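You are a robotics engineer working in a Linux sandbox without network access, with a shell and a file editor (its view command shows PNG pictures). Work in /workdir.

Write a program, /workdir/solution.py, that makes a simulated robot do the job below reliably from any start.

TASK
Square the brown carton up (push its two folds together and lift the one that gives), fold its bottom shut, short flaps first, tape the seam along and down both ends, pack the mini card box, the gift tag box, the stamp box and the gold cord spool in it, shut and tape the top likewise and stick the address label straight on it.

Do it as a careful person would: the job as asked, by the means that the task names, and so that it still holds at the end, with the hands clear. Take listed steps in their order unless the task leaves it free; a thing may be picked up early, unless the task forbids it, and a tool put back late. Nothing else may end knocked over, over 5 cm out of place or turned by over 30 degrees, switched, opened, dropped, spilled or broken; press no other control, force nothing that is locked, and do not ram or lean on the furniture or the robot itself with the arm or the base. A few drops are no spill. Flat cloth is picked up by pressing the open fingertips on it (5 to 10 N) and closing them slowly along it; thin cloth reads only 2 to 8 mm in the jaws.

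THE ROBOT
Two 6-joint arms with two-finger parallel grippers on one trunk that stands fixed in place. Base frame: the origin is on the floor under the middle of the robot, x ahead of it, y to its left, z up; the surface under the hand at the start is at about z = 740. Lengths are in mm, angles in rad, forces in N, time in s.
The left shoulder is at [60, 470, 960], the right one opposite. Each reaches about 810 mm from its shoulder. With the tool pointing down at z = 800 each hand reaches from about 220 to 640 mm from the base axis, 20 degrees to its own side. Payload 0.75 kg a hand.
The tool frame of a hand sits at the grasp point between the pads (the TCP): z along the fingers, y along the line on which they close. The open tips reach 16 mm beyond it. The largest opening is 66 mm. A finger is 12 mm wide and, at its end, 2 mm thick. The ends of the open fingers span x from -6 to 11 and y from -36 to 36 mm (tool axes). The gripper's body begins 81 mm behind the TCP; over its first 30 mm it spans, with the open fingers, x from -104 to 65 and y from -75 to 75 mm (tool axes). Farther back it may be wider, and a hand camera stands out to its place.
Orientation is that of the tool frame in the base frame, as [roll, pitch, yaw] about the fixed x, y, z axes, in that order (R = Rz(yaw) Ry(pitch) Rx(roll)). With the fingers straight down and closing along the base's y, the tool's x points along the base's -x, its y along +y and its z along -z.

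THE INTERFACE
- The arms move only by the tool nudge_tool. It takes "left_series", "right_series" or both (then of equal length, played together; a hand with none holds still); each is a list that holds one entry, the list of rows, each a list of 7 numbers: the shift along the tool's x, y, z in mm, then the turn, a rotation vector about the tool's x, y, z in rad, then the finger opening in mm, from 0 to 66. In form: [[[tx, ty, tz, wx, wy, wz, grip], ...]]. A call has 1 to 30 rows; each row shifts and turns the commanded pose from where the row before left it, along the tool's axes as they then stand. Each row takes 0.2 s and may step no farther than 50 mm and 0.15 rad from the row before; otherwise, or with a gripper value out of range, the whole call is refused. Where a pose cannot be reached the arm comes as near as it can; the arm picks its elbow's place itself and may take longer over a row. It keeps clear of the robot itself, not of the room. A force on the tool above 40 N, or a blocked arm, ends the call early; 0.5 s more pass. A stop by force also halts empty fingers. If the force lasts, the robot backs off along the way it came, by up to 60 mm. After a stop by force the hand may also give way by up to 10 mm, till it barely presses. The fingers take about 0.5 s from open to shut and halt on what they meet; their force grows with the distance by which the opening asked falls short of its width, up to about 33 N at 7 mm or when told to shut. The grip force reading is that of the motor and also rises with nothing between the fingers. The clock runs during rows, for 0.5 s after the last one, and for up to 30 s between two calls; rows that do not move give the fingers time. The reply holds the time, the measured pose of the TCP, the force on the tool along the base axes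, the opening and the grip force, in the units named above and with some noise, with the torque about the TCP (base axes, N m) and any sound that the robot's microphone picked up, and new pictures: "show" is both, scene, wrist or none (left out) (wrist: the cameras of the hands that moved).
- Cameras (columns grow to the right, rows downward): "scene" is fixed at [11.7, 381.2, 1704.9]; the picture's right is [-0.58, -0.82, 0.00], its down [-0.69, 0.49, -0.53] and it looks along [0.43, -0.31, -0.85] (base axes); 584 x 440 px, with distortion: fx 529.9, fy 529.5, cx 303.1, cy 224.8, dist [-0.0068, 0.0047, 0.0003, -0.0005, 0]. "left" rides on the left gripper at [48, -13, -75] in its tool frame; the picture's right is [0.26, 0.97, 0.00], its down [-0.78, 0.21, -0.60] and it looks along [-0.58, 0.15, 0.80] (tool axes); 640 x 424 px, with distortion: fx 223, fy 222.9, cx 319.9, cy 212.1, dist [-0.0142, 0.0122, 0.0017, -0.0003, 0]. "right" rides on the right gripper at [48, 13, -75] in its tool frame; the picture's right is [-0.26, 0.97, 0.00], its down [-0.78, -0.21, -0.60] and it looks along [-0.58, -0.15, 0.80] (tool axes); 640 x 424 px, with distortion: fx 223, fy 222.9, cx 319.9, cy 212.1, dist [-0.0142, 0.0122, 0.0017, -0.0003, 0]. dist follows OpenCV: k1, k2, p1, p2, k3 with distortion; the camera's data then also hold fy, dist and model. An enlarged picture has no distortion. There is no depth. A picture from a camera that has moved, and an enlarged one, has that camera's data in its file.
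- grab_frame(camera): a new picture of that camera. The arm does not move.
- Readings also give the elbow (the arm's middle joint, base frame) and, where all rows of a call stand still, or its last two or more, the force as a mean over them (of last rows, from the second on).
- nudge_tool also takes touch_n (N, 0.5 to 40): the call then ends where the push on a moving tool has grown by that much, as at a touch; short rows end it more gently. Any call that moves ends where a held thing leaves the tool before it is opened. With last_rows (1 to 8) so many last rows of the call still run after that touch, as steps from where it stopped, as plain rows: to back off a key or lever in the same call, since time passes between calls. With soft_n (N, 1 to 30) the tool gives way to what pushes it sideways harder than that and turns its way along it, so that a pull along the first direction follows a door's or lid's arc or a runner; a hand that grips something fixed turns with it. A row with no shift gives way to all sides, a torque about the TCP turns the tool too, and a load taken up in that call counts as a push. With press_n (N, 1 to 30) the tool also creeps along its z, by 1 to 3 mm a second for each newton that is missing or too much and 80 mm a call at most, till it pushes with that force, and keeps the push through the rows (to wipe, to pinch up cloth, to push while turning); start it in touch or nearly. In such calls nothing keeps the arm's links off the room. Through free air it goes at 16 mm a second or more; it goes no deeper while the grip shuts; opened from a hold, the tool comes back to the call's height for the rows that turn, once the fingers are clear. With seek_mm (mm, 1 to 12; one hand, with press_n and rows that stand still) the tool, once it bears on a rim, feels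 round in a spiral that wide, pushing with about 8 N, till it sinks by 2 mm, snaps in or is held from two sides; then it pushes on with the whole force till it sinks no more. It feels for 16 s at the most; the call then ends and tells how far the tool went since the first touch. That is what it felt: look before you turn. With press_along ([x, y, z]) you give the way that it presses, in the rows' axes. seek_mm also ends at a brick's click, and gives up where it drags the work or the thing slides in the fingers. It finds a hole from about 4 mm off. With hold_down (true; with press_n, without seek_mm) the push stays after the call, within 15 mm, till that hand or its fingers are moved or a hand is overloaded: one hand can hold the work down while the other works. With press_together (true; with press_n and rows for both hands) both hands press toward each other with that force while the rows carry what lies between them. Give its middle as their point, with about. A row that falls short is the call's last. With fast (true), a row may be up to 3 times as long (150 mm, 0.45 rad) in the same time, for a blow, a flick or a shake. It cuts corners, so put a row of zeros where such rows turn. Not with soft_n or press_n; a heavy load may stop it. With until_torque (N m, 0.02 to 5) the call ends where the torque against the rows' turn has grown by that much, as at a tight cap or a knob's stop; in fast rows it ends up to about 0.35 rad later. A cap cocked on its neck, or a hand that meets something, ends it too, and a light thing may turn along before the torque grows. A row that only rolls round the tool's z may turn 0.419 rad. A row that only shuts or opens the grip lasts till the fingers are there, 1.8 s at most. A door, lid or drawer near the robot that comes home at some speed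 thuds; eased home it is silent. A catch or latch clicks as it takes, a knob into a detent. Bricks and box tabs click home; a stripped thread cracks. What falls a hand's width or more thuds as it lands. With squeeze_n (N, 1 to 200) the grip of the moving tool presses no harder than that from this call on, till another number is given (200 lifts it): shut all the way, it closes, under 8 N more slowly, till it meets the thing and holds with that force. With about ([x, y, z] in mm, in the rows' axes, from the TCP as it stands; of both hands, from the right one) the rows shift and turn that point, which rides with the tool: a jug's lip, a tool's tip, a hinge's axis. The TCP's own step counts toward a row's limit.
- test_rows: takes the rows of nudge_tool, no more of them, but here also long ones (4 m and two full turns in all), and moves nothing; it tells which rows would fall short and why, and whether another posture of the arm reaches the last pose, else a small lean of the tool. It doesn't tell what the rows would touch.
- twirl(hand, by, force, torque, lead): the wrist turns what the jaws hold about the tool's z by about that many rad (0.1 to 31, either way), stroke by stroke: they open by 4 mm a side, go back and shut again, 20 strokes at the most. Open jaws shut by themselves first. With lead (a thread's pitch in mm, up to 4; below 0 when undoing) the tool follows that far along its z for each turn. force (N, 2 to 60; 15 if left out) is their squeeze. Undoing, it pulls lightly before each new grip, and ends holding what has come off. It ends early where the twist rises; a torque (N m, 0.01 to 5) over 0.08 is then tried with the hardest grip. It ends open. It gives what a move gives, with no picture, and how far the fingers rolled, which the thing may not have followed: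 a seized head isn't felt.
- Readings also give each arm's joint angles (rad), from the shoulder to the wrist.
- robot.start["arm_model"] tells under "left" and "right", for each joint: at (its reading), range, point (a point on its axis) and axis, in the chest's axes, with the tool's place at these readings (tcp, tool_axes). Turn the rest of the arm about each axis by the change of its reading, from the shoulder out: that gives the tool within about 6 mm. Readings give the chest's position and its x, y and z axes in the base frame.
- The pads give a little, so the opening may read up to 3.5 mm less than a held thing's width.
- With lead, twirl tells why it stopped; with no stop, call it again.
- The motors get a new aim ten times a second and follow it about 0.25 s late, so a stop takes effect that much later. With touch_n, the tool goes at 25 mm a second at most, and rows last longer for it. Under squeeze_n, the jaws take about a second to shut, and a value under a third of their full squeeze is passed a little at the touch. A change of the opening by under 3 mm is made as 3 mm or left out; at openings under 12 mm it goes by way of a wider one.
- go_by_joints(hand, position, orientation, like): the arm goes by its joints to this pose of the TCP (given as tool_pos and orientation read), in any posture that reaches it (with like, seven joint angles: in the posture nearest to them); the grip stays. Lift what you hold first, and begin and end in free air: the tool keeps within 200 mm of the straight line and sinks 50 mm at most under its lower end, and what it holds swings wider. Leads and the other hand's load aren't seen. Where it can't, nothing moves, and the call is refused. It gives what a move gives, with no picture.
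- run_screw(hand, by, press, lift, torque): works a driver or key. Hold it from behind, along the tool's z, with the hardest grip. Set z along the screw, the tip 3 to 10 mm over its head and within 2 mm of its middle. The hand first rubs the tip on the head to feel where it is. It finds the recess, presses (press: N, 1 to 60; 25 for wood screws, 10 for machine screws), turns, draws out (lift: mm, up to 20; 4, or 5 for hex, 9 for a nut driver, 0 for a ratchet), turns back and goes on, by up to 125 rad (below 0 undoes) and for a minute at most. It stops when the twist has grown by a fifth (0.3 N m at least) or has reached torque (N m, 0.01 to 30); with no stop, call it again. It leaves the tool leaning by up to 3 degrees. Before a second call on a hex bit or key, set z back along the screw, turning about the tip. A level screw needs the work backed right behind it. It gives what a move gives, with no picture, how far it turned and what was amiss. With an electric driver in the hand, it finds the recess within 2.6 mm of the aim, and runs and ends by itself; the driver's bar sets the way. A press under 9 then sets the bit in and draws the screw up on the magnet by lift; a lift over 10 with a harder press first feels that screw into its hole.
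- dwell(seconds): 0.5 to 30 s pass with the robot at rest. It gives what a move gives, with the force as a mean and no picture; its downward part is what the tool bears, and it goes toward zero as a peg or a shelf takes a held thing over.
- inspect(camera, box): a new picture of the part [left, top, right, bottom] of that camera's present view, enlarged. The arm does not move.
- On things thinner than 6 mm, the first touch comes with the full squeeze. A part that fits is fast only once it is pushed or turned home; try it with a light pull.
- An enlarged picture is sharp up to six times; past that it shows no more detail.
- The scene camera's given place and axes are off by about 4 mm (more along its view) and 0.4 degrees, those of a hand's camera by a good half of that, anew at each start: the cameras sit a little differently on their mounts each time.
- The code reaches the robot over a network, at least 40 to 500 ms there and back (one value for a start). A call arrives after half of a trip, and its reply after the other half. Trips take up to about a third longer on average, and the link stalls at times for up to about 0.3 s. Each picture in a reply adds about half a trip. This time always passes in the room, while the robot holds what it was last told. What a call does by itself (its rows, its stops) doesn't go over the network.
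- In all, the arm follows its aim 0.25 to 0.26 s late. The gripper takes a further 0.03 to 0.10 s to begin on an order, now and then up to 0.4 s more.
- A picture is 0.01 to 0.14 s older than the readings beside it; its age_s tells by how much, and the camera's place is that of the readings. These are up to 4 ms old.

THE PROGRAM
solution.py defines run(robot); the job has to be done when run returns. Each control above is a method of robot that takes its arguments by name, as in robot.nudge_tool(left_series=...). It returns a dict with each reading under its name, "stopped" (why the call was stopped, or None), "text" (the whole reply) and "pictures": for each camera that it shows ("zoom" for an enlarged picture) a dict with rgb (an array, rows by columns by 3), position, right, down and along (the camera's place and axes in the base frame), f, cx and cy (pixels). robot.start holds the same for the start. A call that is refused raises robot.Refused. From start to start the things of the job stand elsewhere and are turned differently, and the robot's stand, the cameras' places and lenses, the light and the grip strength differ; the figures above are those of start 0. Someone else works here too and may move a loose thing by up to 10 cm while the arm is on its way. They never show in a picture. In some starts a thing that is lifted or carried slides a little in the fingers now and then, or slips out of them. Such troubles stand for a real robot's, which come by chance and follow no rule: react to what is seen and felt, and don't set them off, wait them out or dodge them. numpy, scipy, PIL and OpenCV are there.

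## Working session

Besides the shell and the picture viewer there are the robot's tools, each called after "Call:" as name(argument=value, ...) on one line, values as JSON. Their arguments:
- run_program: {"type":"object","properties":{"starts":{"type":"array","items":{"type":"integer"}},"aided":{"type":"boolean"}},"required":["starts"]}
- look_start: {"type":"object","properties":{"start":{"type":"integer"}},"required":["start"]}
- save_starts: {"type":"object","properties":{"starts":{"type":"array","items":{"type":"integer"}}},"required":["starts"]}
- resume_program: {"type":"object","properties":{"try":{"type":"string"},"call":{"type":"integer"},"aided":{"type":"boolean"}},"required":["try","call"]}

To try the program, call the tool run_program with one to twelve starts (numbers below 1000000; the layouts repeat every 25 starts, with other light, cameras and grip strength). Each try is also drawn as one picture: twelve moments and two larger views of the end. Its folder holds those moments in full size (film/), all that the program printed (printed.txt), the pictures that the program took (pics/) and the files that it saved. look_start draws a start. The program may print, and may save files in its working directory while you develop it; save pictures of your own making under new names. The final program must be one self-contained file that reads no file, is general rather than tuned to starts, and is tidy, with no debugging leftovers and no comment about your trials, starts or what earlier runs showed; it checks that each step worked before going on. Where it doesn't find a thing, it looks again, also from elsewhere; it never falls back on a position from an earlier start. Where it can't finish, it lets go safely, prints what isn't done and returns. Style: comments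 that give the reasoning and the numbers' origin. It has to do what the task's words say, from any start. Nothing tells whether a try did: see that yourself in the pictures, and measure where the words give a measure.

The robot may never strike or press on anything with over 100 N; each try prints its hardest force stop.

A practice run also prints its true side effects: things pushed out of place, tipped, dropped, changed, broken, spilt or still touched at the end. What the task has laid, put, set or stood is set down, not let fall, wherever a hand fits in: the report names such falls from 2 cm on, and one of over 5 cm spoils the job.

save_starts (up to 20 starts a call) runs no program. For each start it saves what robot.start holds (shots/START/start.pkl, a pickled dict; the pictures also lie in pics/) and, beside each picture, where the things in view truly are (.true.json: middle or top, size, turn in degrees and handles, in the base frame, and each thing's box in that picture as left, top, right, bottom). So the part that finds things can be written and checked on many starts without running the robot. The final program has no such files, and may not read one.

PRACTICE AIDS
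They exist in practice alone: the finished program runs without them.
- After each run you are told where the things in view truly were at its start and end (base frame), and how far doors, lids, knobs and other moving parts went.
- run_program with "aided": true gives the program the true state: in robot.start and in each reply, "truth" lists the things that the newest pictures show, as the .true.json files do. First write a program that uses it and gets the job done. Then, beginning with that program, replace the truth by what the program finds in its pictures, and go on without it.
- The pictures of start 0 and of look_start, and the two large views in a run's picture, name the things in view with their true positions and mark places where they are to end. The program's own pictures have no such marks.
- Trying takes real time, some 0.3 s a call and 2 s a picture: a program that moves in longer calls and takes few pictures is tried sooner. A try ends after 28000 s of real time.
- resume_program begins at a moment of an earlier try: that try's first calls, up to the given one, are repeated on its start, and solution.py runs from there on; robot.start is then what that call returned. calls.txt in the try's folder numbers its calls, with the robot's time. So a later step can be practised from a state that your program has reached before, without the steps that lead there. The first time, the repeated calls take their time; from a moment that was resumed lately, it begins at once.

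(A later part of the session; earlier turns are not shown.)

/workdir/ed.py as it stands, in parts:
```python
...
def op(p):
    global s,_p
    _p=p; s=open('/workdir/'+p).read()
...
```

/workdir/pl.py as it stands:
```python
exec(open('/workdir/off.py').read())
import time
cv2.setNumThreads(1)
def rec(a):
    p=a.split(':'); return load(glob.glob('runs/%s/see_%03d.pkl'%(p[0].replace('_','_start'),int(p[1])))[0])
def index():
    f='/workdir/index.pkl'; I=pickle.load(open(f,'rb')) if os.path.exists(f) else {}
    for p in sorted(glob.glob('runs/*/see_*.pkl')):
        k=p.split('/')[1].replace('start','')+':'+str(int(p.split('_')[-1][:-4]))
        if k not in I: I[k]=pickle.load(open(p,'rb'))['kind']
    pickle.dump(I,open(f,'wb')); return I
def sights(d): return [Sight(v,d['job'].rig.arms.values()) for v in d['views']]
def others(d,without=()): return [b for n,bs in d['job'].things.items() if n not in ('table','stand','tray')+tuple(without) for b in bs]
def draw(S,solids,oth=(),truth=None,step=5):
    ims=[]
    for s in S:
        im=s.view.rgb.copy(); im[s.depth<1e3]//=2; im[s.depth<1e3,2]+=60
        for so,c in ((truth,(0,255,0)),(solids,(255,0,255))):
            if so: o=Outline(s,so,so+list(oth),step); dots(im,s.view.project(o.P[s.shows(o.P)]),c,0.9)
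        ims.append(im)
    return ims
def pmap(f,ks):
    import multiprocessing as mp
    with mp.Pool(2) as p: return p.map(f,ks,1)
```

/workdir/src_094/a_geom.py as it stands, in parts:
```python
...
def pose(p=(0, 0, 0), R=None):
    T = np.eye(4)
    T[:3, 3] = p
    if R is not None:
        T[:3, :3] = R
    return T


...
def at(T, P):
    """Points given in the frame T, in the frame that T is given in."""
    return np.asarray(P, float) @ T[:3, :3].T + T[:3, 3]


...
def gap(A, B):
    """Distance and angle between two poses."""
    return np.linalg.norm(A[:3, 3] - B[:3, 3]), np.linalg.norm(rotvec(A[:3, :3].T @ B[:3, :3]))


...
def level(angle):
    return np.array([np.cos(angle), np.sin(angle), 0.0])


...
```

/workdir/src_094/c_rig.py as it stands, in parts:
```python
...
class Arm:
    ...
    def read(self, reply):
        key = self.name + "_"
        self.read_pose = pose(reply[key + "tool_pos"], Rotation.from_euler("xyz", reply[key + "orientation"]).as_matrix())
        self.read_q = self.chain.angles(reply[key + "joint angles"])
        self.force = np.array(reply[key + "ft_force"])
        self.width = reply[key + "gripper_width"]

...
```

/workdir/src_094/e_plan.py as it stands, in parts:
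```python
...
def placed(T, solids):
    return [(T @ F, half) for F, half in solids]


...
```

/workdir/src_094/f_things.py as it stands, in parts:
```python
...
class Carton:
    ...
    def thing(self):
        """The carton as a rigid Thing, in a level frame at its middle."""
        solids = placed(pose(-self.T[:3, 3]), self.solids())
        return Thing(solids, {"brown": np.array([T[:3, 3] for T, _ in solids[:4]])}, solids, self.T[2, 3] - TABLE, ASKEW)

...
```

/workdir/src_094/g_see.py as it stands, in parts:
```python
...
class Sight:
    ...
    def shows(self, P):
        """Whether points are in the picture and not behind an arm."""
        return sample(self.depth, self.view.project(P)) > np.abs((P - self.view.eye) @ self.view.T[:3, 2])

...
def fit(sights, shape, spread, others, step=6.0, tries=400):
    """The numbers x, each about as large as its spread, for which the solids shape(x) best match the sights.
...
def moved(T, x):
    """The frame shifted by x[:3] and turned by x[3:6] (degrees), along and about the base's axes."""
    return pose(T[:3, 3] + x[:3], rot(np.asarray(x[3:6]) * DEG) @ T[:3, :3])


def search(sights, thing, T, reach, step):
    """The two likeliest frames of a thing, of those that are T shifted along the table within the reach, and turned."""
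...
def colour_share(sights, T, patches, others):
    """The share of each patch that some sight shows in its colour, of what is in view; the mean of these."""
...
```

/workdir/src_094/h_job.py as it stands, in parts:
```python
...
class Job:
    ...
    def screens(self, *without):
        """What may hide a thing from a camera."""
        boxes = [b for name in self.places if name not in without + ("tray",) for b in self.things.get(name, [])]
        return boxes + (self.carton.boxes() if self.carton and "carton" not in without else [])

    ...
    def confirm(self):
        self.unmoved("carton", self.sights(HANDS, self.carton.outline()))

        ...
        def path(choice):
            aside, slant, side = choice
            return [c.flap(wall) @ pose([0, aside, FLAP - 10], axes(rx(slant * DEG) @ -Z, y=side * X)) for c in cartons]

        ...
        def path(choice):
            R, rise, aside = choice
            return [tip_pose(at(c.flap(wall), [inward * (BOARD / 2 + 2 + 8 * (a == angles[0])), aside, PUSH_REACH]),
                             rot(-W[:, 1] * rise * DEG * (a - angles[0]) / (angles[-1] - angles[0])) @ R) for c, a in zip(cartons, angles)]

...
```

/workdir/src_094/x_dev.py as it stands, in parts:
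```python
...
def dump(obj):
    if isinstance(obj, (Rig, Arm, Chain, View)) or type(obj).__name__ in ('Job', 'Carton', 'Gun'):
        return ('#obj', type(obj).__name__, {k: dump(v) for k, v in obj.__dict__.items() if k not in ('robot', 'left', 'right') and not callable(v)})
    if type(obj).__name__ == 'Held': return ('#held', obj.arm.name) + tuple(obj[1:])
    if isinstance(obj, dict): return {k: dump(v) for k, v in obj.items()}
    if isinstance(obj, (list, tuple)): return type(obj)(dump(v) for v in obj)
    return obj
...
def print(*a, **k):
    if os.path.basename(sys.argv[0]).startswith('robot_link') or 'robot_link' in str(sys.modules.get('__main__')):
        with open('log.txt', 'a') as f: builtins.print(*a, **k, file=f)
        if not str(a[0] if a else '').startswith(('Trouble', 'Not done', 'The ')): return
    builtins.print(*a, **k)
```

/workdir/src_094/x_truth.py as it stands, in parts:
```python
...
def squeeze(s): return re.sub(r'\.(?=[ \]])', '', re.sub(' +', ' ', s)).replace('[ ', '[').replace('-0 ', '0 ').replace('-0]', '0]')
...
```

```bash
cd /workdir; cat > r1.py <<'E'
# candidates of confirm(): unmoved and artificially moved
exec(open('/workdir/pl.py').read())
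I=index(); ks=[k for k,v in I.items() if v=='confirm' and k[:3] in ('094','088','087','089')]
ks=[k for i,k in enumerate(ks) if i%2==0 or k.startswith('094_103')]
def one(k):
    d=rec(k); job=d['job']; S=sights(d); c=job.carton; thing=c.thing()._replace(turns=(-12,0,12)); out=[]
    rng=np.random.default_rng(int(k.split(':')[1]))
    for sh in (np.zeros(3), rng.uniform(25,100)*level(rng.uniform(0,7))):
        T=pose(c.T[:3,3]+sh); fits=[]
        for F in [T]+search(S,thing,T,110,144/3.5):
            x,score,share=fit(S,lambda x:placed(moved(F,x),thing.solids),[5,5,2,.3,.3,4],job.screens('carton'),12.0)
            fits.append((score,share,gap(moved(F,x),T)@np.array([1,80]),gap(moved(F,x),pose(c.T[:3,3]))@np.array([1,80])))
        out.append(np.array(fits))
    return k,out,np.linalg.norm(sh)
R=pmap(one,ks); pickle.dump(R,open('/tmp/r1.pkl','wb'))
print(len(R))
for j,name in enumerate(('unmoved','moved')):
    print(name,'share at expected',np.round(np.percentile([r[1][j][0,1] for r in R],[0,5,25,50,75,95,100]),2))
for k,(a,b),sh in R:
    far=a[a[:,2]>15]
    if len(far) and far[:,0].max()>0.6*a[0,0] or a[0,1]<0.5 or a[0,2]>9: print('U',k,squeeze(str(np.round(a[:,:3],2).tolist())))
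    near=b[b[:,2]<15]; far=b[b[:,2]>=15]
    if len(near) and near[:,1].max()>0.42: print('M',k,round(sh),squeeze(str(np.round(b[:,:3],2).tolist())))
E
time python3 r1.py
```

```text
126
unmoved share at expected [0.14 0.57 0.71 0.8  0.84 0.88 0.91]
moved share at expected [0.06 0.11 0.18 0.26 0.34 0.63 0.83]
M 088_110:481 90 [[93.23, 0.44, 8.57], [307.46, 0.79, 91.0], [271.16, 0.75, 92.74]]
U 089_101:601 [[-17.56, 0.15, 12.48], [-9.06, 0.2, 43.8], [-9.05, 0.2, 55.75]]
M 089_101:651 33 [[102.51, 0.45, 7.61], [274.51, 0.85, 33.3], [278.29, 0.85, 34.17]]
U 089_101:673 [[-17.95, 0.15, 11.0], [93.89, 0.57, 95.34], [-15.19, 0.16, 125.47]]
U 089_104:580 [[-27.94, 0.14, 18.35], [-24.57, 0.16, 125.06], [-16.1, 0.17, 105.09]]
U 089_104:652 [[-26.74, 0.15, 14.76], [-15.78, 0.17, 39.87], [90.02, 0.53, 93.36]]
U 089_108:421 [[123.88, 0.49, 1.54], [123.88, 0.49, 1.54], [121.92, 0.49, 4.54]]
U 089_108:583 [[-9.79, 0.19, 10.54], [73.67, 0.56, 113.87], [1.07, 0.24, 113.05]]
M 094_102:487 64 [[63.33, 0.42, 7.47], [233.36, 0.79, 64.78], [202.41, 0.72, 67.47]]
U 094_103:64 [[93.11, 0.86, 1.3], [57.97, 0.6, 71.22], [20.49, 0.39, 60.66]]
U 094_103:92 [[87.86, 0.87, 1.57], [58.05, 0.6, 61.94], [20.52, 0.41, 60.94]]
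U 094_103:106 [[102.42, 0.86, 1.15], [68.72, 0.65, 60.4], [8.63, 0.32, 78.96]]
U 094_104:359 [[102.66, 0.64, 1.29], [62.31, 0.41, 56.72], [2.28, 0.24, 64.52]]
M 094_104:532 37 [[56.16, 0.44, 11.63], [121.74, 0.78, 37.82], [112.36, 0.77, 38.66]]
U 094_120:562 [[133.8, 0.86, 1.18], [117.48, 0.74, 20.74], [78.2, 0.66, 50.55]]
U 094_124:572 [[149.9, 0.84, 1.24], [149.8, 0.84, 1.49], [102.4, 0.59, 53.23]]
real	1m49.713s
user	3m28.952s
sys	0m3.155s
```

```bash
cd /workdir; cat > r2.py <<'E'
exec(open('/workdir/pl.py').read())
I=index(); ks=[k for k,v in I.items() if v=='confirm' and k[:3] in ('094',)]
out=[]
for k in ks[::3]+['094_103:64']:
    d=rec(k); job=d['job']; S=sights(d); c=job.carton; thing=c.thing(); T=pose(c.T[:3,3])
    P=at(T,thing.patches['brown']); sh=np.array([s.shows(P) for s in S]).any(0)
    out.append('%s %.1f/%d'%(k[4:],colour_share(S,T,thing.patches,job.screens('carton')),sh.sum()))
print(*out)
E
python3 r2.py; sed -n 125,192p src/f_things.py; sed -n 60,210p src/e_plan.py
```

```text
102:64 1.0/3 102:111 1.0/4 102:162 1.0/4 102:208 1.0/4 102:328 1.0/4 102:392 0.8/4 102:477 1.0/4 102:526 1.0/4 102:565 1.0/3 103:78 0.0/0 103:120 0.0/0 104:101 1.0/4 104:145 1.0/4 104:201 1.0/3 104:315 1.0/4 104:359 1.0/3 104:444 0.8/4 104:500 1.0/4 104:541 1.0/4 106:64 1.0/3 120:76 1.0/4 120:125 1.0/3 120:182 1.0/4 120:223 1.0/3 120:346 0.8/4 120:421 1.0/4 120:484 1.0/4 120:537 1.0/4 120:676 0.5/4 124:100 1.0/4 124:143 1.0/4 124:199 1.0/4 124:328 1.0/4 124:377 1.0/2 124:458 0.8/4 124:515 1.0/4 124:556 1.0/4 103:64 0.0/0

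def gun_pose(roller, elevation, way):
    """The gun upright, with its handle pointing along `way` and raised by the elevation (degrees)."""
    return pose(roller, axes(np.cross(Z, way), x=-np.cos(elevation * DEG) * way - np.sin(elevation * DEG) * Z))


# Size of each of the goods, and its place in the carton: toward the left arm, across and above the floor. They
# are piled up at one end, so that the short flap at the other end has room to be creased.
GOODS = {"mini card box": ((120, 56, 34), (34, 38, 0)), "gift tag box": ((104, 54, 28), (36, -38, 0)),
         "stamp box": ((70, 48, 30), (35, 38, 34)), "gold cord spool": ((46, 46, 34), (35, -38, 28))}
ON_GOODS = 108      # degrees at which the other short flap comes to lie on the pile


def good_balls(size):
    """As hand_balls, in the frame on the middle of a good's foot."""
    r = size[2] / 2
    return np.array([(x * (size[0] / 2 - r + 3), y * (size[1] / 2 - r + 3), r, r, 4) for x in (-1, 0, 1) for y in (-1, 1)])


LABEL = (114.0, 76.0)       # its frame, and the feeder's, lies on the middle of the edge that sticks out, with x along the label
PINCH = np.array([13.0, 0, 0])      # where it is held; some 22 mm of it stick out
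DROOP = 21 * DEG                    # by how much its far end bends down when it is held level


def hanging_label(F, droop):
    """The edges of the label that is pinched in the frame F, bent like a beam under its own weight, and the frame of its free end."""
    edges, length, half = [], (LABEL[0] - PINCH[0]) / 4, LABEL[1] / 2
    for bend in np.diff(1 - (1 - np.array([0, 1, 3, 5, 7]) / 8) ** 3):
        F = F @ pose(R=ry(bend * droop)) @ pose(length * X)
        edges += [box(F, [-length, y, 0], [0, y, 0.2]) for y in (-half, half)]
    return edges + [box(F, [0, -half, 0], [0, half, 0.2])], F


# A thing in its own frame: the solids whose edges show, points on it by their colour, the boxes to keep clear of,
# the frame's height above the table, and the turns (degrees) that are tried in a search for it.
Thing = namedtuple("Thing", "solids patches bulk height turns")
ASKEW, ANY_WAY = range(-42, 43, 7), range(0, 180, 10)


def grid(xs, ys, z):
    return np.array([(x, y, z) for x in xs for y in ys], float)


def ring(middle, radius):
    return np.array([middle + radius * level(a) for a in np.arange(10) * np.pi / 5])


def good(name, colour):
    x, y, z = GOODS[name][0]
    body = [box(HERE, [-x / 2, -y / 2, 0], [x / 2, y / 2, z])]
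    return Thing(body, {colour: grid(np.linspace(8 - x / 2, x / 2 - 8, 6), np.linspace(8 - y / 2, y / 2 - 8, 4), z)}, body, 4, ANY_WAY)


SHEET, FEEDER = box(HERE, [0, -LABEL[1] / 2, 0], [LABEL[0], LABEL[1] / 2, 0.3]), box(HERE, [24, -60, -75], [142, 60, 0])
TRAY = box(HERE, [-95, -135, 0], [95, 135, 7])
PAPER = {"white": grid(np.linspace(6, LABEL[0] - 6, 6), (-33, -11, 11, 33), 0)}
THINGS = {
    "mini card box": good("mini card box", "blue"), "gift tag box": good("gift tag box", "green"), "stamp box": good("stamp box", "red"),
    "gold cord spool": good("gold cord spool", "brown")._replace(
        solids=[cylinder(HERE, *sizes) for sizes in ((23, 32, 34), (23, 0, 2), (20, 2, 32), (3.5, 30, 34.2))], turns=[0]),
    "tray": Thing([TRAY], {"grey": np.r_[grid((-84, 84), range(-120, 121, 30), 5), grid(range(-60, 61, 30), (-126, 126), 5)]}, [TRAY], 0, ANY_WAY),
    "tape gun": Thing([cylinder(pose(GUN_ROLL), *sizes) for sizes in ((53.5, -24, 24), (36.5, 20, 25), (14, 20, 28))]
                      + [cylinder(HERE, ROLLER, -25, 25), box(HERE, [-299, 20.5, -15], [-164, 41.5, 13])],
                      {"red": np.r_[ring(GUN_ROLL + 25 * Z, 25), grid(range(-290, -170, 12), [31], 10)], "amber": ring(GUN_ROLL + 24 * Z, 46)},
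                      [box(pose(GUN_ROLL, rz(a * DEG)), [-54, -22, -30], [54, 22, 28]) for a in (0, 45, 90, 135)]
                      + [box(HERE, [-60, -14, -30], [13, 40, 26]), box(HERE, [-302, 19, -19], [-140, 43, 17])], GUN_HEIGHT, ASKEW),
    "label": Thing([SHEET], PAPER, [], 2 * (WALL_HALF[1] + BOARD), ANY_WAY),
    "label feeder": Thing([SHEET, FEEDER], PAPER | {"dark": np.r_[grid(range(45, 136, 18), (-50, 50), 0), grid([130], (-25, 0, 25), 0)]}, [FEEDER], 75, ASKEW)}
    share = np.linspace(0, 0.84, 6)[None, :, None]
    middles = np.concatenate([wrist[:, None] + (hand[:, :3] + chain.hand * Z) @ R.transpose(0, 2, 1),
                              elbow[:, None] + share * (wrist - elbow)[:, None]], 1)
    return middles, np.r_[hand[:, 3], [42.0] * 6], np.r_[hand[:, 4], [15.0] * 6]


class Obstacles:
    def __init__(self, boxes, other=None):
        """other: the balls of the other arm, as arm_balls gives them for one posture."""
        self.frames = np.array([inv(T)[:3] for T, _ in boxes])
        self.halves = np.array([half for _, half in boxes])
        self.other = other

    def beside(self, other):
        both = copy.copy(self)
        both.other = other
        return both

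    def distance(self, P):
        """From each point to the nearest obstacle; below zero inside one."""
        local = (P @ self.frames[:, :, :3].reshape(-1, 3).T).reshape(P.shape[:-1] + (-1, 3)) + self.frames[:, :, 3]
        beyond = np.abs(local) - self.halves
        d = (np.linalg.norm(np.maximum(beyond, 0), axis=-1) + np.minimum(beyond.max(-1), 0)).min(-1)
        if self.other is not None:
            middles, radii, _ = self.other
            apart = cdist(P.reshape(-1, 3), middles[0]) - radii - 12     # the robot keeps a margin to itself
            d = np.minimum(d, apart.min(-1).reshape(d.shape))
        return d

    def crowding(self, balls):
        """For each posture, by how much (mm) the arm comes nearer than it should."""
        middles, radii, wanted = balls
        return (radii + wanted - self.distance(middles)).max(-1)


def leans(z, spread, step=10):
    """Directions up to `spread` degrees from z, each with a cost that is 1 at 30 degrees."""
    R = axes(z, x=[0.3, 0.1, 1])
    return [((tilt / 30) ** 2, R @ rz(a) @ ry(tilt * DEG) @ Z) for tilt in np.arange(0, spread + 1, step)
            for a in np.linspace(0, 2 * np.pi, max(1, round(360 * np.sin(tilt * DEG) / step)), endpoint=False)]


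def stances(z, spread, closing=None, step=10):
    """Tool rotations that lean from z, with costs; they close as nearly as can be along `closing`, or any way."""
    if closing is not None:
        return [(cost, axes(d, y=s * np.asarray(closing))) for cost, d in leans(z, spread, step) for s in (1, -1)]
    return [(cost, axes(d, x=[0.3, 0.1, 1]) @ rz(a * DEG)) for cost, d in leans(z, spread, step) for a in range(0, 360, 30)]


def gripping(normal):
    """Tool rotations, with costs, in which the pads touch a face, and not just the slippery fingers: those that lean
    mainly about the line on which they close."""
    return [((lean / 30) ** 2 + abs(cant) / 10, axes(-normal, x=[0.3, 0.1, 1]) @ rz(a * DEG) @ rx(cant * DEG) @ ry(lean * DEG))
            for a in range(0, 360, 15) for lean in range(-30, 31, 10) for cant in (-5, 0, 5)]


def strain(arm, q):
    """Cost of a posture near a joint stop, near the stretched arm or with the wrist straight."""
    chain = arm.chain
    room = min(chain.room(q), chain.room(q - arm.offset), abs(q[4]) - 8 * DEG) / DEG
    spare = (chain.upper + chain.fore) * (1 - np.cos((q[2] - chain.crook) / 2))       # mm of reach that are left
    return 100.0 if room < 4 or spare < 12 else max(0.0, 18 - room, (32 - spare) * 0.8) ** 2 / 150


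def within_reach(arm, T, shift):
    """As much of this shift from the pose T as the arm can follow."""
    return shift * next((s for s in (1, 0.85, 0.7, 0.55, 0.4) if strain(arm, arm.solve(shifted(T, s * shift))) < 50), 0.2)


def choose(arm, options, path, scenes, width=None, limit=12.0, steady=True):
    """The best of the options (cost, choice): path(choice) gives tool poses, each to keep clear of its scene.

    Returns the cost and the choice; 3 mm of missing clearance cost as much as a lean of 30 degrees.
    """
    best, chosen, known = limit, None, {}

    def rate(k, T):
        key = (k, T.round(3).tobytes())      # many options share their first or their last pose
        if key not in known:
            q = arm.solve(T)
            cost = strain(arm, q)
            if cost < best:
                scene = scenes if isinstance(scenes, Obstacles) else scenes[k]
                cost += max(0.0, scene.crowding(arm_balls(arm, q, width))[0]) / 3
            known[key] = cost, q
        return known[key]

    for cost, choice in sorted(options, key=lambda option: option[0]):
        if cost >= best:
            break
        poses, worst, Q = path(choice), 0.0, {}
        for k in [0, len(poses) - 1] + list(range(1, len(poses) - 1)):
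            extra, Q[k] = rate(k, poses[k])
            worst = max(worst, extra)
            if cost + worst >= best:
                break
        else:
            steps = np.abs(np.diff([Q[k] for k in sorted(Q)], axis=0))
            cost += worst + 0.03 * np.abs(Q[0] - arm.aim_q).sum() + 0.1 * steps.sum() + 100 * (steady and (steps > 1.2).any())
            if cost < best:
                best, chosen = cost, choice
    return best, chosen


def choose_both(arms, tasks, scenes, width=None, limit=12.0):
    """As choose, for two arms that move together; tasks has options and path by hand. Each has first pick once."""
    best, chosen = 2 * limit, None
    for first, second in (HANDS, HANDS[::-1]):
        cost, choice = choose(arms[first], *tasks[first], scenes, width, min(limit, best))
        if choice is None:
            break
        shared = [scene.beside(arm_balls(arms[first], arms[first].solve(T), width)) for scene, T in zip(scenes, tasks[first][1](choice))]
        more, other = choose(arms[second], *tasks[second], shared, width, min(limit, best - cost))
        if other is not None:
            best, chosen = cost + more, {first: choice, second: other}
    return best, chosen


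def route(arm, goal, scene):
    """Postures through which the arm gets to the goal. Each of its balls keeps 15 mm more than wanted (20 mm at least),
    except near the ends, where it may be as close as it is there."""
    start = arm.aim_q
    ends, radii, wanted = arm_balls(arm, [start, goal])
    spare = scene.distance(ends) - radii - 2

    def free(a, b):
        middles = arm_balls(arm, np.linspace(a, b, int(np.abs(a - b).max() / 0.035) + 3))[0]
        needed = (spare + 0.06 * np.linalg.norm(middles[:, None] - ends, axis=-1)).min(1)
        return bool((scene.distance(middles) - radii >= np.minimum(np.maximum(wanted + 15, 20), needed)).all())

    def length(*postures):
        return sum(np.linalg.norm((a - b) * [1, 1, 1, 0.4, 0.4, 0.3]) for a, b in zip(postures, postures[1:]))

    if free(start, goal):
        return [goal]
    dice = np.random.default_rng(0)
    for scatter in (0.25, 0.5):
        # Ways round lie mostly above the straight way, where shoulder and elbow are drawn up.
        stops = start + dice.uniform(-0.1, 1.1, (120, 1)) * (goal - start) + scatter * dice.normal([0, -0.7, -0.4, 0, 0, 0], 1, (120, 6))
        stops = sorted((q for q in stops if arm.chain.room(q) > 0.1 and q[4] * np.sign(goal[4]) > 0.25), key=lambda q: length(start, q, goal))
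        outs, ins = [], []
        for q in stops:
            out, home = free(start, q), free(q, goal)
            if out and home:
                return [q, goal]
            outs += [q] * out
            ins += [q] * home
        for a, b in sorted(((a, b) for a in outs for b in ins), key=lambda pair: length(start, *pair, goal))[:60]:
            if free(a, b):
                return [a, b, goal]
    raise Trouble("the %s arm finds no free way" % arm.name)
```

```bash
cd /workdir; cat ed.py build.py; python3 - <<'E'
exec(open('/workdir/ed.py').read())
op('g_see.py') if not os.path.exists('g_see.py') and False else None
E
cat src/b_kin.py src/d_cal.py
```

```text
# tiny editing helper: exec(open('ed.py').read()); op('src/x.py'); rep(a,b); swap(a,b,new); wr()
def op(p):
    global s,_p
    _p=p; s=open('/workdir/'+p).read()
def wr(): open('/workdir/'+_p,'w').write(s)
def rep(a,b,n=1):
    global s
    assert s.count(a)>=1,a
    s=s.replace(a,b) if n==0 else s.replace(a,b,n)
def swap(a,b,new):
    global s
    i=s.index(a); j=s.index(b,i) if b else len(s); s=s[:i]+new+s[j:]
import sys
parts=sys.argv[1:]
open('solution.py','w').write('\n'.join(open(p if '/' in p else 'src/'+p).read() for p in parts))

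class Chain:
    """One arm: waist, shoulder, elbow and a wrist whose three axes meet in a point.

    Its angles are those of the readings without the unused third one; waist, forearm roll and
    tool roll are signed so that the same formulas serve both arms.
    """

    def __init__(self, model, chest):
        used = [0, 1, 3, 4, 5, 6]
        point = np.array(model["point"])[used] + chest
        self.side = 1 if point[0][1] > 0 else -1
        self.sign = np.array([-self.side, 1, 1, -self.side, 1, -self.side])
        self.limit = np.sort(np.array(model["range"])[used] * self.sign[:, None], axis=1)
        self.shoulder = point[1]
        upper = point[2] - point[1]
        self.upper = np.linalg.norm(upper)
        self.fore = np.linalg.norm(point[4] - point[2])
        self.hand = np.linalg.norm(np.array(model["tcp"]) + chest - point[4])
        q = self.angles(model["at"])
        self.crook = np.arctan2(upper @ level(q[0]), upper[2]) - q[1]

    def angles(self, reading):
        return np.array(reading)[[0, 1, 3, 4, 5, 6]] * self.sign

    def reading(self, q):
        return np.insert(q * self.sign, 2, 0.0).tolist()

    def links(self, q):
        """Elbow, wrist, the six joint axes and the tool's pose."""
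        R0 = rz(q[0])
        elbow = self.shoulder + self.upper * (R0 @ ry(q[1] + self.crook)[:, 2])
        R2 = R0 @ ry(q[1] + q[2])
        wrist = elbow + self.fore * R2[:, 2]
        R4 = R2 @ rz(q[3]) @ ry(q[4])
        R = R4 @ rz(q[5])
        joint_axes = np.array([Z, R0[:, 1], R0[:, 1], R2[:, 2], R4[:, 1], R[:, 2]])
        return elbow, wrist, joint_axes, pose(wrist + self.hand * R[:, 2], R)

    def forward(self, q):
        return self.links(q)[3]

    def jacobian(self, q):
        elbow, wrist, a, T = self.links(q)
        arms = T[:3, 3] - np.array([self.shoulder, self.shoulder, elbow, wrist, wrist, wrist])
        return np.vstack([np.cross(a, arms).T, a.T])

    def inverse(self, T, near=None, flip=None):
        """Angles for a tool pose (elbow up); a pose out of reach gives the stretched arm.

        Of the two wrist postures it takes the one nearer to `near`, or the one named by `flip`.
        """
        w = T[:3, 3] - self.hand * T[:3, 2] - self.shoulder
        waist = np.arctan2(w[1], w[0])
        d = np.linalg.norm(w)
        bend = np.arccos(np.clip((d * d - self.upper ** 2 - self.fore ** 2) / (2 * self.upper * self.fore), -1, 1))
        lean = np.arctan2(np.hypot(w[0], w[1]), w[2]) - np.arctan2(
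            self.fore * np.sin(bend), self.upper + self.fore * np.cos(bend))
        M = (rz(waist) @ ry(lean + bend)).T @ T[:3, :3]
        found = []
        for s in ((1, -1) if flip is None else (-1,) if flip else (1,)):
            q = np.array([waist, lean - self.crook, bend + self.crook, np.arctan2(s * M[1, 2], s * M[0, 2]),
                          s * np.arccos(np.clip(M[2, 2], -1, 1)), np.arctan2(s * M[2, 1], -s * M[2, 0])])
            if near is not None:
                q[[3, 5]] = near[[3, 5]] + wrap(q[[3, 5]] - near[[3, 5]])
            found.append(q)
        return found[0] if near is None else min(found, key=lambda q: np.abs(q - near).sum())

    def weight(self, q, load=None):
        """Torque of gravity about each joint (N m); load is (kg, point in the tool frame)."""
        elbow, wrist, a, T = self.links(q)
        s = self.shoulder
        # Masses (kg) of an arm of this build, each with the last joint that carries it.
        parts = [(0.8, s + 0.7 * (elbow - s), 1), (0.8, elbow + 0.35 * (wrist - elbow), 2),
                 (0.3, elbow + 0.85 * (wrist - elbow), 3), (0.4, wrist + 45 * T[:3, 2], 4),
                 (0.7, wrist + 115 * T[:3, 2] - 10 * T[:3, 0], 5)]
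        if load is not None:
            parts.append((load[0], at(T, load[1]), 5))
        pivots = np.array([s, s, elbow, wrist, wrist, wrist])
        torque = np.zeros(6)
        for mass, centre, last in parts:
            d = centre - pivots[:last + 1]
            torque[:last + 1] += 9.81e-3 * mass * (d[:, 0] * a[:last + 1, 1] - d[:, 1] * a[:last + 1, 0])
        return torque

    def room(self, q):
        """How far (rad) the angles are from the nearest joint stop or from the stretched arm."""
        return min((q - self.limit[:, 0]).min(), (self.limit[:, 1] - q).min(), q[2] - self.crook - 0.05)


# ---------------------------------------------------------------------------
# Calibration. The joint readings are off by constant angles, and the trunk and every camera sit a little off their
# stated places. The leaflet is rich in corners and stands still, so all cameras look at it, the hands from six
# postures each, and the errors are those that make all rays to the same corner meet. The flat carton serves as a
# second target, which ties the arms to the table's height.
# ---------------------------------------------------------------------------
LEAFLET_MIDDLE_Z = TABLE + 130      # it leans back about 25 degrees behind the work place
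LEAFLET_LEAN = 25 * DEG
# Camera place, row of the picture that sees the leaflet (degrees below its middle) and roll of the view,
# for the left hand; the right one mirrors them. They spread all six joint angles widely.
SURVEY = [((320, 450, 1150), -30, -80), ((250, 430, 1240), 10, -70), ((280, 130, 1070), -30, -10),
          ((420, 210, 1240), -30, 10), ((300, 260, 1190), -30, 70), ((410, 370, 1190), -30, 100)]


def gaze(arm, eye, target, row, roll):
    """Tool pose that puts its camera at `eye` and sees `target` at the given row angle, clear of the fingers."""
    seen = arm.camera[:3, :3] @ unit([-0.03 * arm.chain.side, np.tan(row), 1])
    R = axes(np.asarray(target, float) - eye, x=-Z) @ rz(roll) @ axes(seen, x=X).T
    return pose(eye - R @ arm.camera[:3, 3], R)


def find_leaflet(view):
    """Middle of the dark print on white that stands behind the work place."""
    rgb = view.rgb.astype(np.float32)
    grey = rgb.mean(-1)
    paper = cv2.morphologyEx(rgb, cv2.MORPH_CLOSE, np.ones((5, 5)))
    white = (paper[..., 2] > 0.68 * paper[..., 0]) & (paper.mean(-1) > np.median(grey))
    rows, columns = np.nonzero(white & (grey < 0.85 * paper.mean(-1)))
    P = view.hit(np.c_[columns, rows], LEAFLET_MIDDLE_Z)
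    P = P[(P[:, 0] > 600) & (P[:, 0] < 1050) & (np.abs(P[:, 1]) < 400)]
    if len(P) < 30:
        return np.array([800.0, 0.0, LEAFLET_MIDDLE_Z])
    return np.median(P, 0)


def leaflet_tracks(views, middle):
    """The same leaflet corners in many views: rows of corner number, view number and pixel."""
    u, v = np.meshgrid(np.arange(-330, 330, 0.8), np.arange(-260, 260, 0.8))
    plane = middle - u[..., None] * Y - v[..., None] * np.array([np.sin(LEAFLET_LEAN), 0, np.cos(LEAFLET_LEAN)])
    sift = cv2.SIFT_create(2500, contrastThreshold=0.02)
    maps, flats, keys = [], [], []
    for view in views:
        # Drawn onto the leaflet's rough plane, all views look alike whatever their slant.
        maps.append(view.project(plane).astype(np.float32))
        grey = sample(cv2.cvtColor(view.rgb, cv2.COLOR_RGB2GRAY), maps[-1]).astype(np.float32)
        flats.append(np.clip(grey * 220 / max(np.percentile(grey, 97), 20), 0, 255).astype(np.uint8))
        mask = cv2.erode(view.holds(maps[-1]).astype(np.uint8), np.ones((9, 9))) * (cv2.blur(flats[-1], (21, 21)) > 60)
        points, codes = sift.detectAndCompute(flats[-1], mask.astype(np.uint8))
        keys.append((np.array([p.pt for p in points], np.float32), codes))

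    def link(a, b):
        if min(len(keys[a][0]), len(keys[b][0])) < 20:
            return None, []
        pairs = cv2.BFMatcher().knnMatch(keys[a][1], keys[b][1], k=2)
        i, j = np.array([(m.queryIdx, m.trainIdx) for m, n in pairs if m.distance < 0.8 * n.distance], int).reshape(-1, 2).T
        H, good = cv2.findHomography(keys[a][0][i], keys[b][0][j], cv2.RANSAC, 2.5) if len(i) > 12 else (None, None)
        return (H, keys[a][0][i[good.ravel() > 0]]) if H is not None and good.sum() >= 15 else (None, [])

    def detail(image):
        image = image.astype(np.float32)
        wide = cv2.GaussianBlur(image, (0, 0), 7)
        return np.clip(128 + 200 * (cv2.GaussianBlur(image, (0, 0), 1.0) - wide) / (wide + 25), 0, 255).astype(np.uint8)

    richest = np.argsort([-len(k[0]) * (view.name != "scene") for k, view in zip(keys, views)])[:3]
    links = max(([link(a, b) for b in range(len(views))] for a in richest),
                key=lambda found: sum(np.sqrt(len(p)) for _, p in found) - np.sqrt(max(len(p) for _, p in found)))
    first = int(np.argmax([len(p) for _, p in links]))
    shared = np.concatenate([p for k, (_, p) in enumerate(links) if k != first and len(p)] or [np.zeros((0, 2))])
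    if len(shared) < 60:
        raise Trouble("the cameras found too little in common to calibrate the arms")
    mask = np.zeros(u.shape, np.uint8)
    mask[tuple(shared[:, ::-1].astype(int).T)] = 1
    base = detail(flats[first])
    corners = cv2.goodFeaturesToTrack(base, 160, 0.02, 14, mask=cv2.dilate(mask, np.ones((17, 17))), blockSize=9)
    tracks = []
    for k, (H, _) in enumerate(links):
        if H is None:
            continue
        over = detail(cv2.warpPerspective(flats[k], H, u.shape[::-1], flags=cv2.INTER_LINEAR | cv2.WARP_INVERSE_MAP))
        moved, found, _ = cv2.calcOpticalFlowPyrLK(base, over, corners, None, winSize=(25, 25), maxLevel=1)
        places = sample(maps[k], cv2.perspectiveTransform(moved, H)[:, 0])
        for n, (a, b) in enumerate(zip(corners[:, 0], moved[:, 0])):
            patches = [cv2.getRectSubPix(image, (25, 25), tuple(map(float, p))) for image, p in ((base, a), (over, b))]
            if found[n] and np.linalg.norm(a - b) < 8 and cv2.matchTemplate(*patches, cv2.TM_CCOEFF_NORMED)[0, 0] > 0.8:
                tracks.append((n, k, *places[n]))
    tracks = np.array(tracks)
    counts = np.bincount(tracks[:, 1].astype(int))[tracks[:, 1].astype(int)]
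    tracks = tracks[counts > 0.35 * np.median(counts)]      # the leaflet repeats its drawings, so a few corners may match wrongly
    return tracks[np.bincount(tracks[:, 0].astype(int))[tracks[:, 0].astype(int)] >= 4]


def adjust(rig, views, tracks):
    """Bundle adjustment: sets joint offsets and camera mounts, and returns the corners and the rays' miss (mm).

    tracks has rows of corner number, view number, pixel, the ray's accuracy (mm) and the corner's height, if it is known.
    """
    _, first, corner = np.unique(tracks[:, 0], return_index=True, return_inverse=True)
    seen_in, accuracy = tracks[:, 1].astype(int), tracks[:, 4]
    heights, known = np.nan_to_num(tracks[first, 5]), np.isfinite(tracks[first, 5])
    local = np.zeros((len(corner), 3))
    for k, view in enumerate(views):
        local[seen_in == k] = view.rays(tracks[seen_in == k, 2:4]) @ view.T[:3, :3]
    stated = camera_pose(rig.lenses["scene"])
    # Expected size of each error: arms, scene camera, the trunk's height and turn, and a little for each single view,
    # for the arm's flex. A view counts as much as some 20 corners, since its corners err together.
    one_arm = np.r_[np.array([1.5, 1.2, 1.2, 4, 3, 4]) * DEG, [2.0] * 3, [0.25 * DEG] * 3]
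    spread = np.r_[one_arm, one_arm, 3, 3, 5, [0.4 * DEG] * 3, 4, 1 * DEG, np.tile([0.06 * DEG] * 3, len(views))]
    weight = np.sqrt(20 / np.maximum(np.bincount(seen_in), 20))[seen_in] / accuracy

    def misses(x):
        x = x * spread
        cameras, trunk = [], pose(x[30] * Z, rz(x[31]))
        for view, wobble in zip(views, x[32:].reshape(-1, 3)):
            if view.name == "scene":
                T = stated @ pose(x[24:27], rot(x[27:30]))
            else:
                arm, e = rig.arms[view.name], x[12 * HANDS.index(view.name):]
                T = trunk @ arm.stated.forward(view.read_q + e[:6]) @ arm.camera @ pose(e[6:9], rot(e[9:12] + wobble))
            cameras.append(T)
        cameras = np.array(cameras)[seen_in]
        d, eye = np.einsum("nij,nj->ni", cameras[:, :3, :3], local), cameras[:, :3, 3]
        across = np.eye(3) - d[:, :, None] * d[:, None, :]
        A, b = known[:, None, None] * np.outer(Z, Z), heights[:, None] * Z
        np.add.at(A, corner, across * trust[:, None, None])
        np.add.at(b, corner, np.einsum("nij,nj->ni", across, eye) * trust[:, None])
        points = np.linalg.solve(A + 1e-9 * np.eye(3), b[..., None])[..., 0]
        return np.einsum("nij,nj->ni", across, points[corner] - eye), points

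    def errors(x):
        miss, points = misses(x)
        return np.r_[(miss * (weight * np.sqrt(trust))[:, None]).ravel(), known * (points[:, 2] - heights) / accuracy[first], x]

    x, trust = np.zeros(len(spread)), np.ones(len(corner))
    for _ in range(4):
        x = least_squares(errors, x, method="lm", max_nfev=5 * len(x)).x
        miss = np.linalg.norm(misses(x)[0], axis=1)
        trust = 1 / (1 + (miss / accuracy / (2.5 * np.median(miss / accuracy))) ** 4)
    points = misses(x)[1]
    NOTE("adjusted", x[:32] @ x[:32], x[32:] @ x[32:], np.round(x[30:32] * [4, 1], 1))
    x = x * spread
    for k, h in enumerate(HANDS):
        arm, e = rig.arms[h], x[12 * k:]
        offset = e[:6] + [x[31], 0, 0, 0, 0, 0]
        arm.aim_q, arm.offset, arm.mount = arm.aim_q + offset - arm.offset, offset, pose(e[6:9], rot(e[9:12]))
        arm.chain.shoulder = rz(x[31]) @ arm.stated.shoulder + x[30] * Z
    rig.scene_pose = stated @ pose(x[24:27], rot(x[27:30]))
    return points, np.median(miss)


def calibrate(rig):
    """Calibrate on the leaflet. Returns a box that covers it, the views and the tracks."""
    middle = find_leaflet(rig.look("scene"))
    outline = middle + np.array([[s * 65, t * 220, s * 140] for s in (-1, 1) for t in (-1, 1)])
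    views = []
    rig.anchor(rise=0.05)
    for number, (eye, row, roll) in enumerate(SURVEY):
        goals = {}
        for h, arm in rig.arms.items():
            side = arm.chain.side
            T = gaze(arm, np.array(eye) * [1, side, 1], middle, row * DEG, side * roll * DEG)
            goals[h] = [arm.chain.inverse(T, flip=False)]
        rig.play(rig.rows_of(**goals))
        rig.call("dwell", seconds=0.6)      # a picture is older than its readings, so the arms must be at rest
        views += [rig.look(name, outline, margin=1.0) for name in (CAMERAS if number in (0, 2) else HANDS)]
    tracks = leaflet_tracks(views, middle)
    tracks = np.c_[tracks, np.tile([0.15, np.nan], (len(tracks), 1))]
    counts = np.bincount(tracks[:, 1].astype(int), minlength=len(views))
    points, miss = adjust(rig, views, tracks)
    NOTE("cal", counts, miss)
    for h in HANDS:
        if sum(n >= 15 for n, view in zip(counts, views) if view.name == h) < 4 or miss > 1.0:
            raise Trouble("the %s arm could not be calibrated" % h)
    middle = np.median(points, 0)
    facing = axes(np.linalg.svd(points - middle, full_matrices=False)[2][2], y=Z)
    return box(pose(middle, facing), [-230, -170, -5], [230, 170, 5]), views, tracksTraceback (most recent call last):
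  File "<stdin>", line 2, in <module>
NameError: name 'os' is not defined. Did you mean: 'op'? Or did you forget to import 'os'?
```

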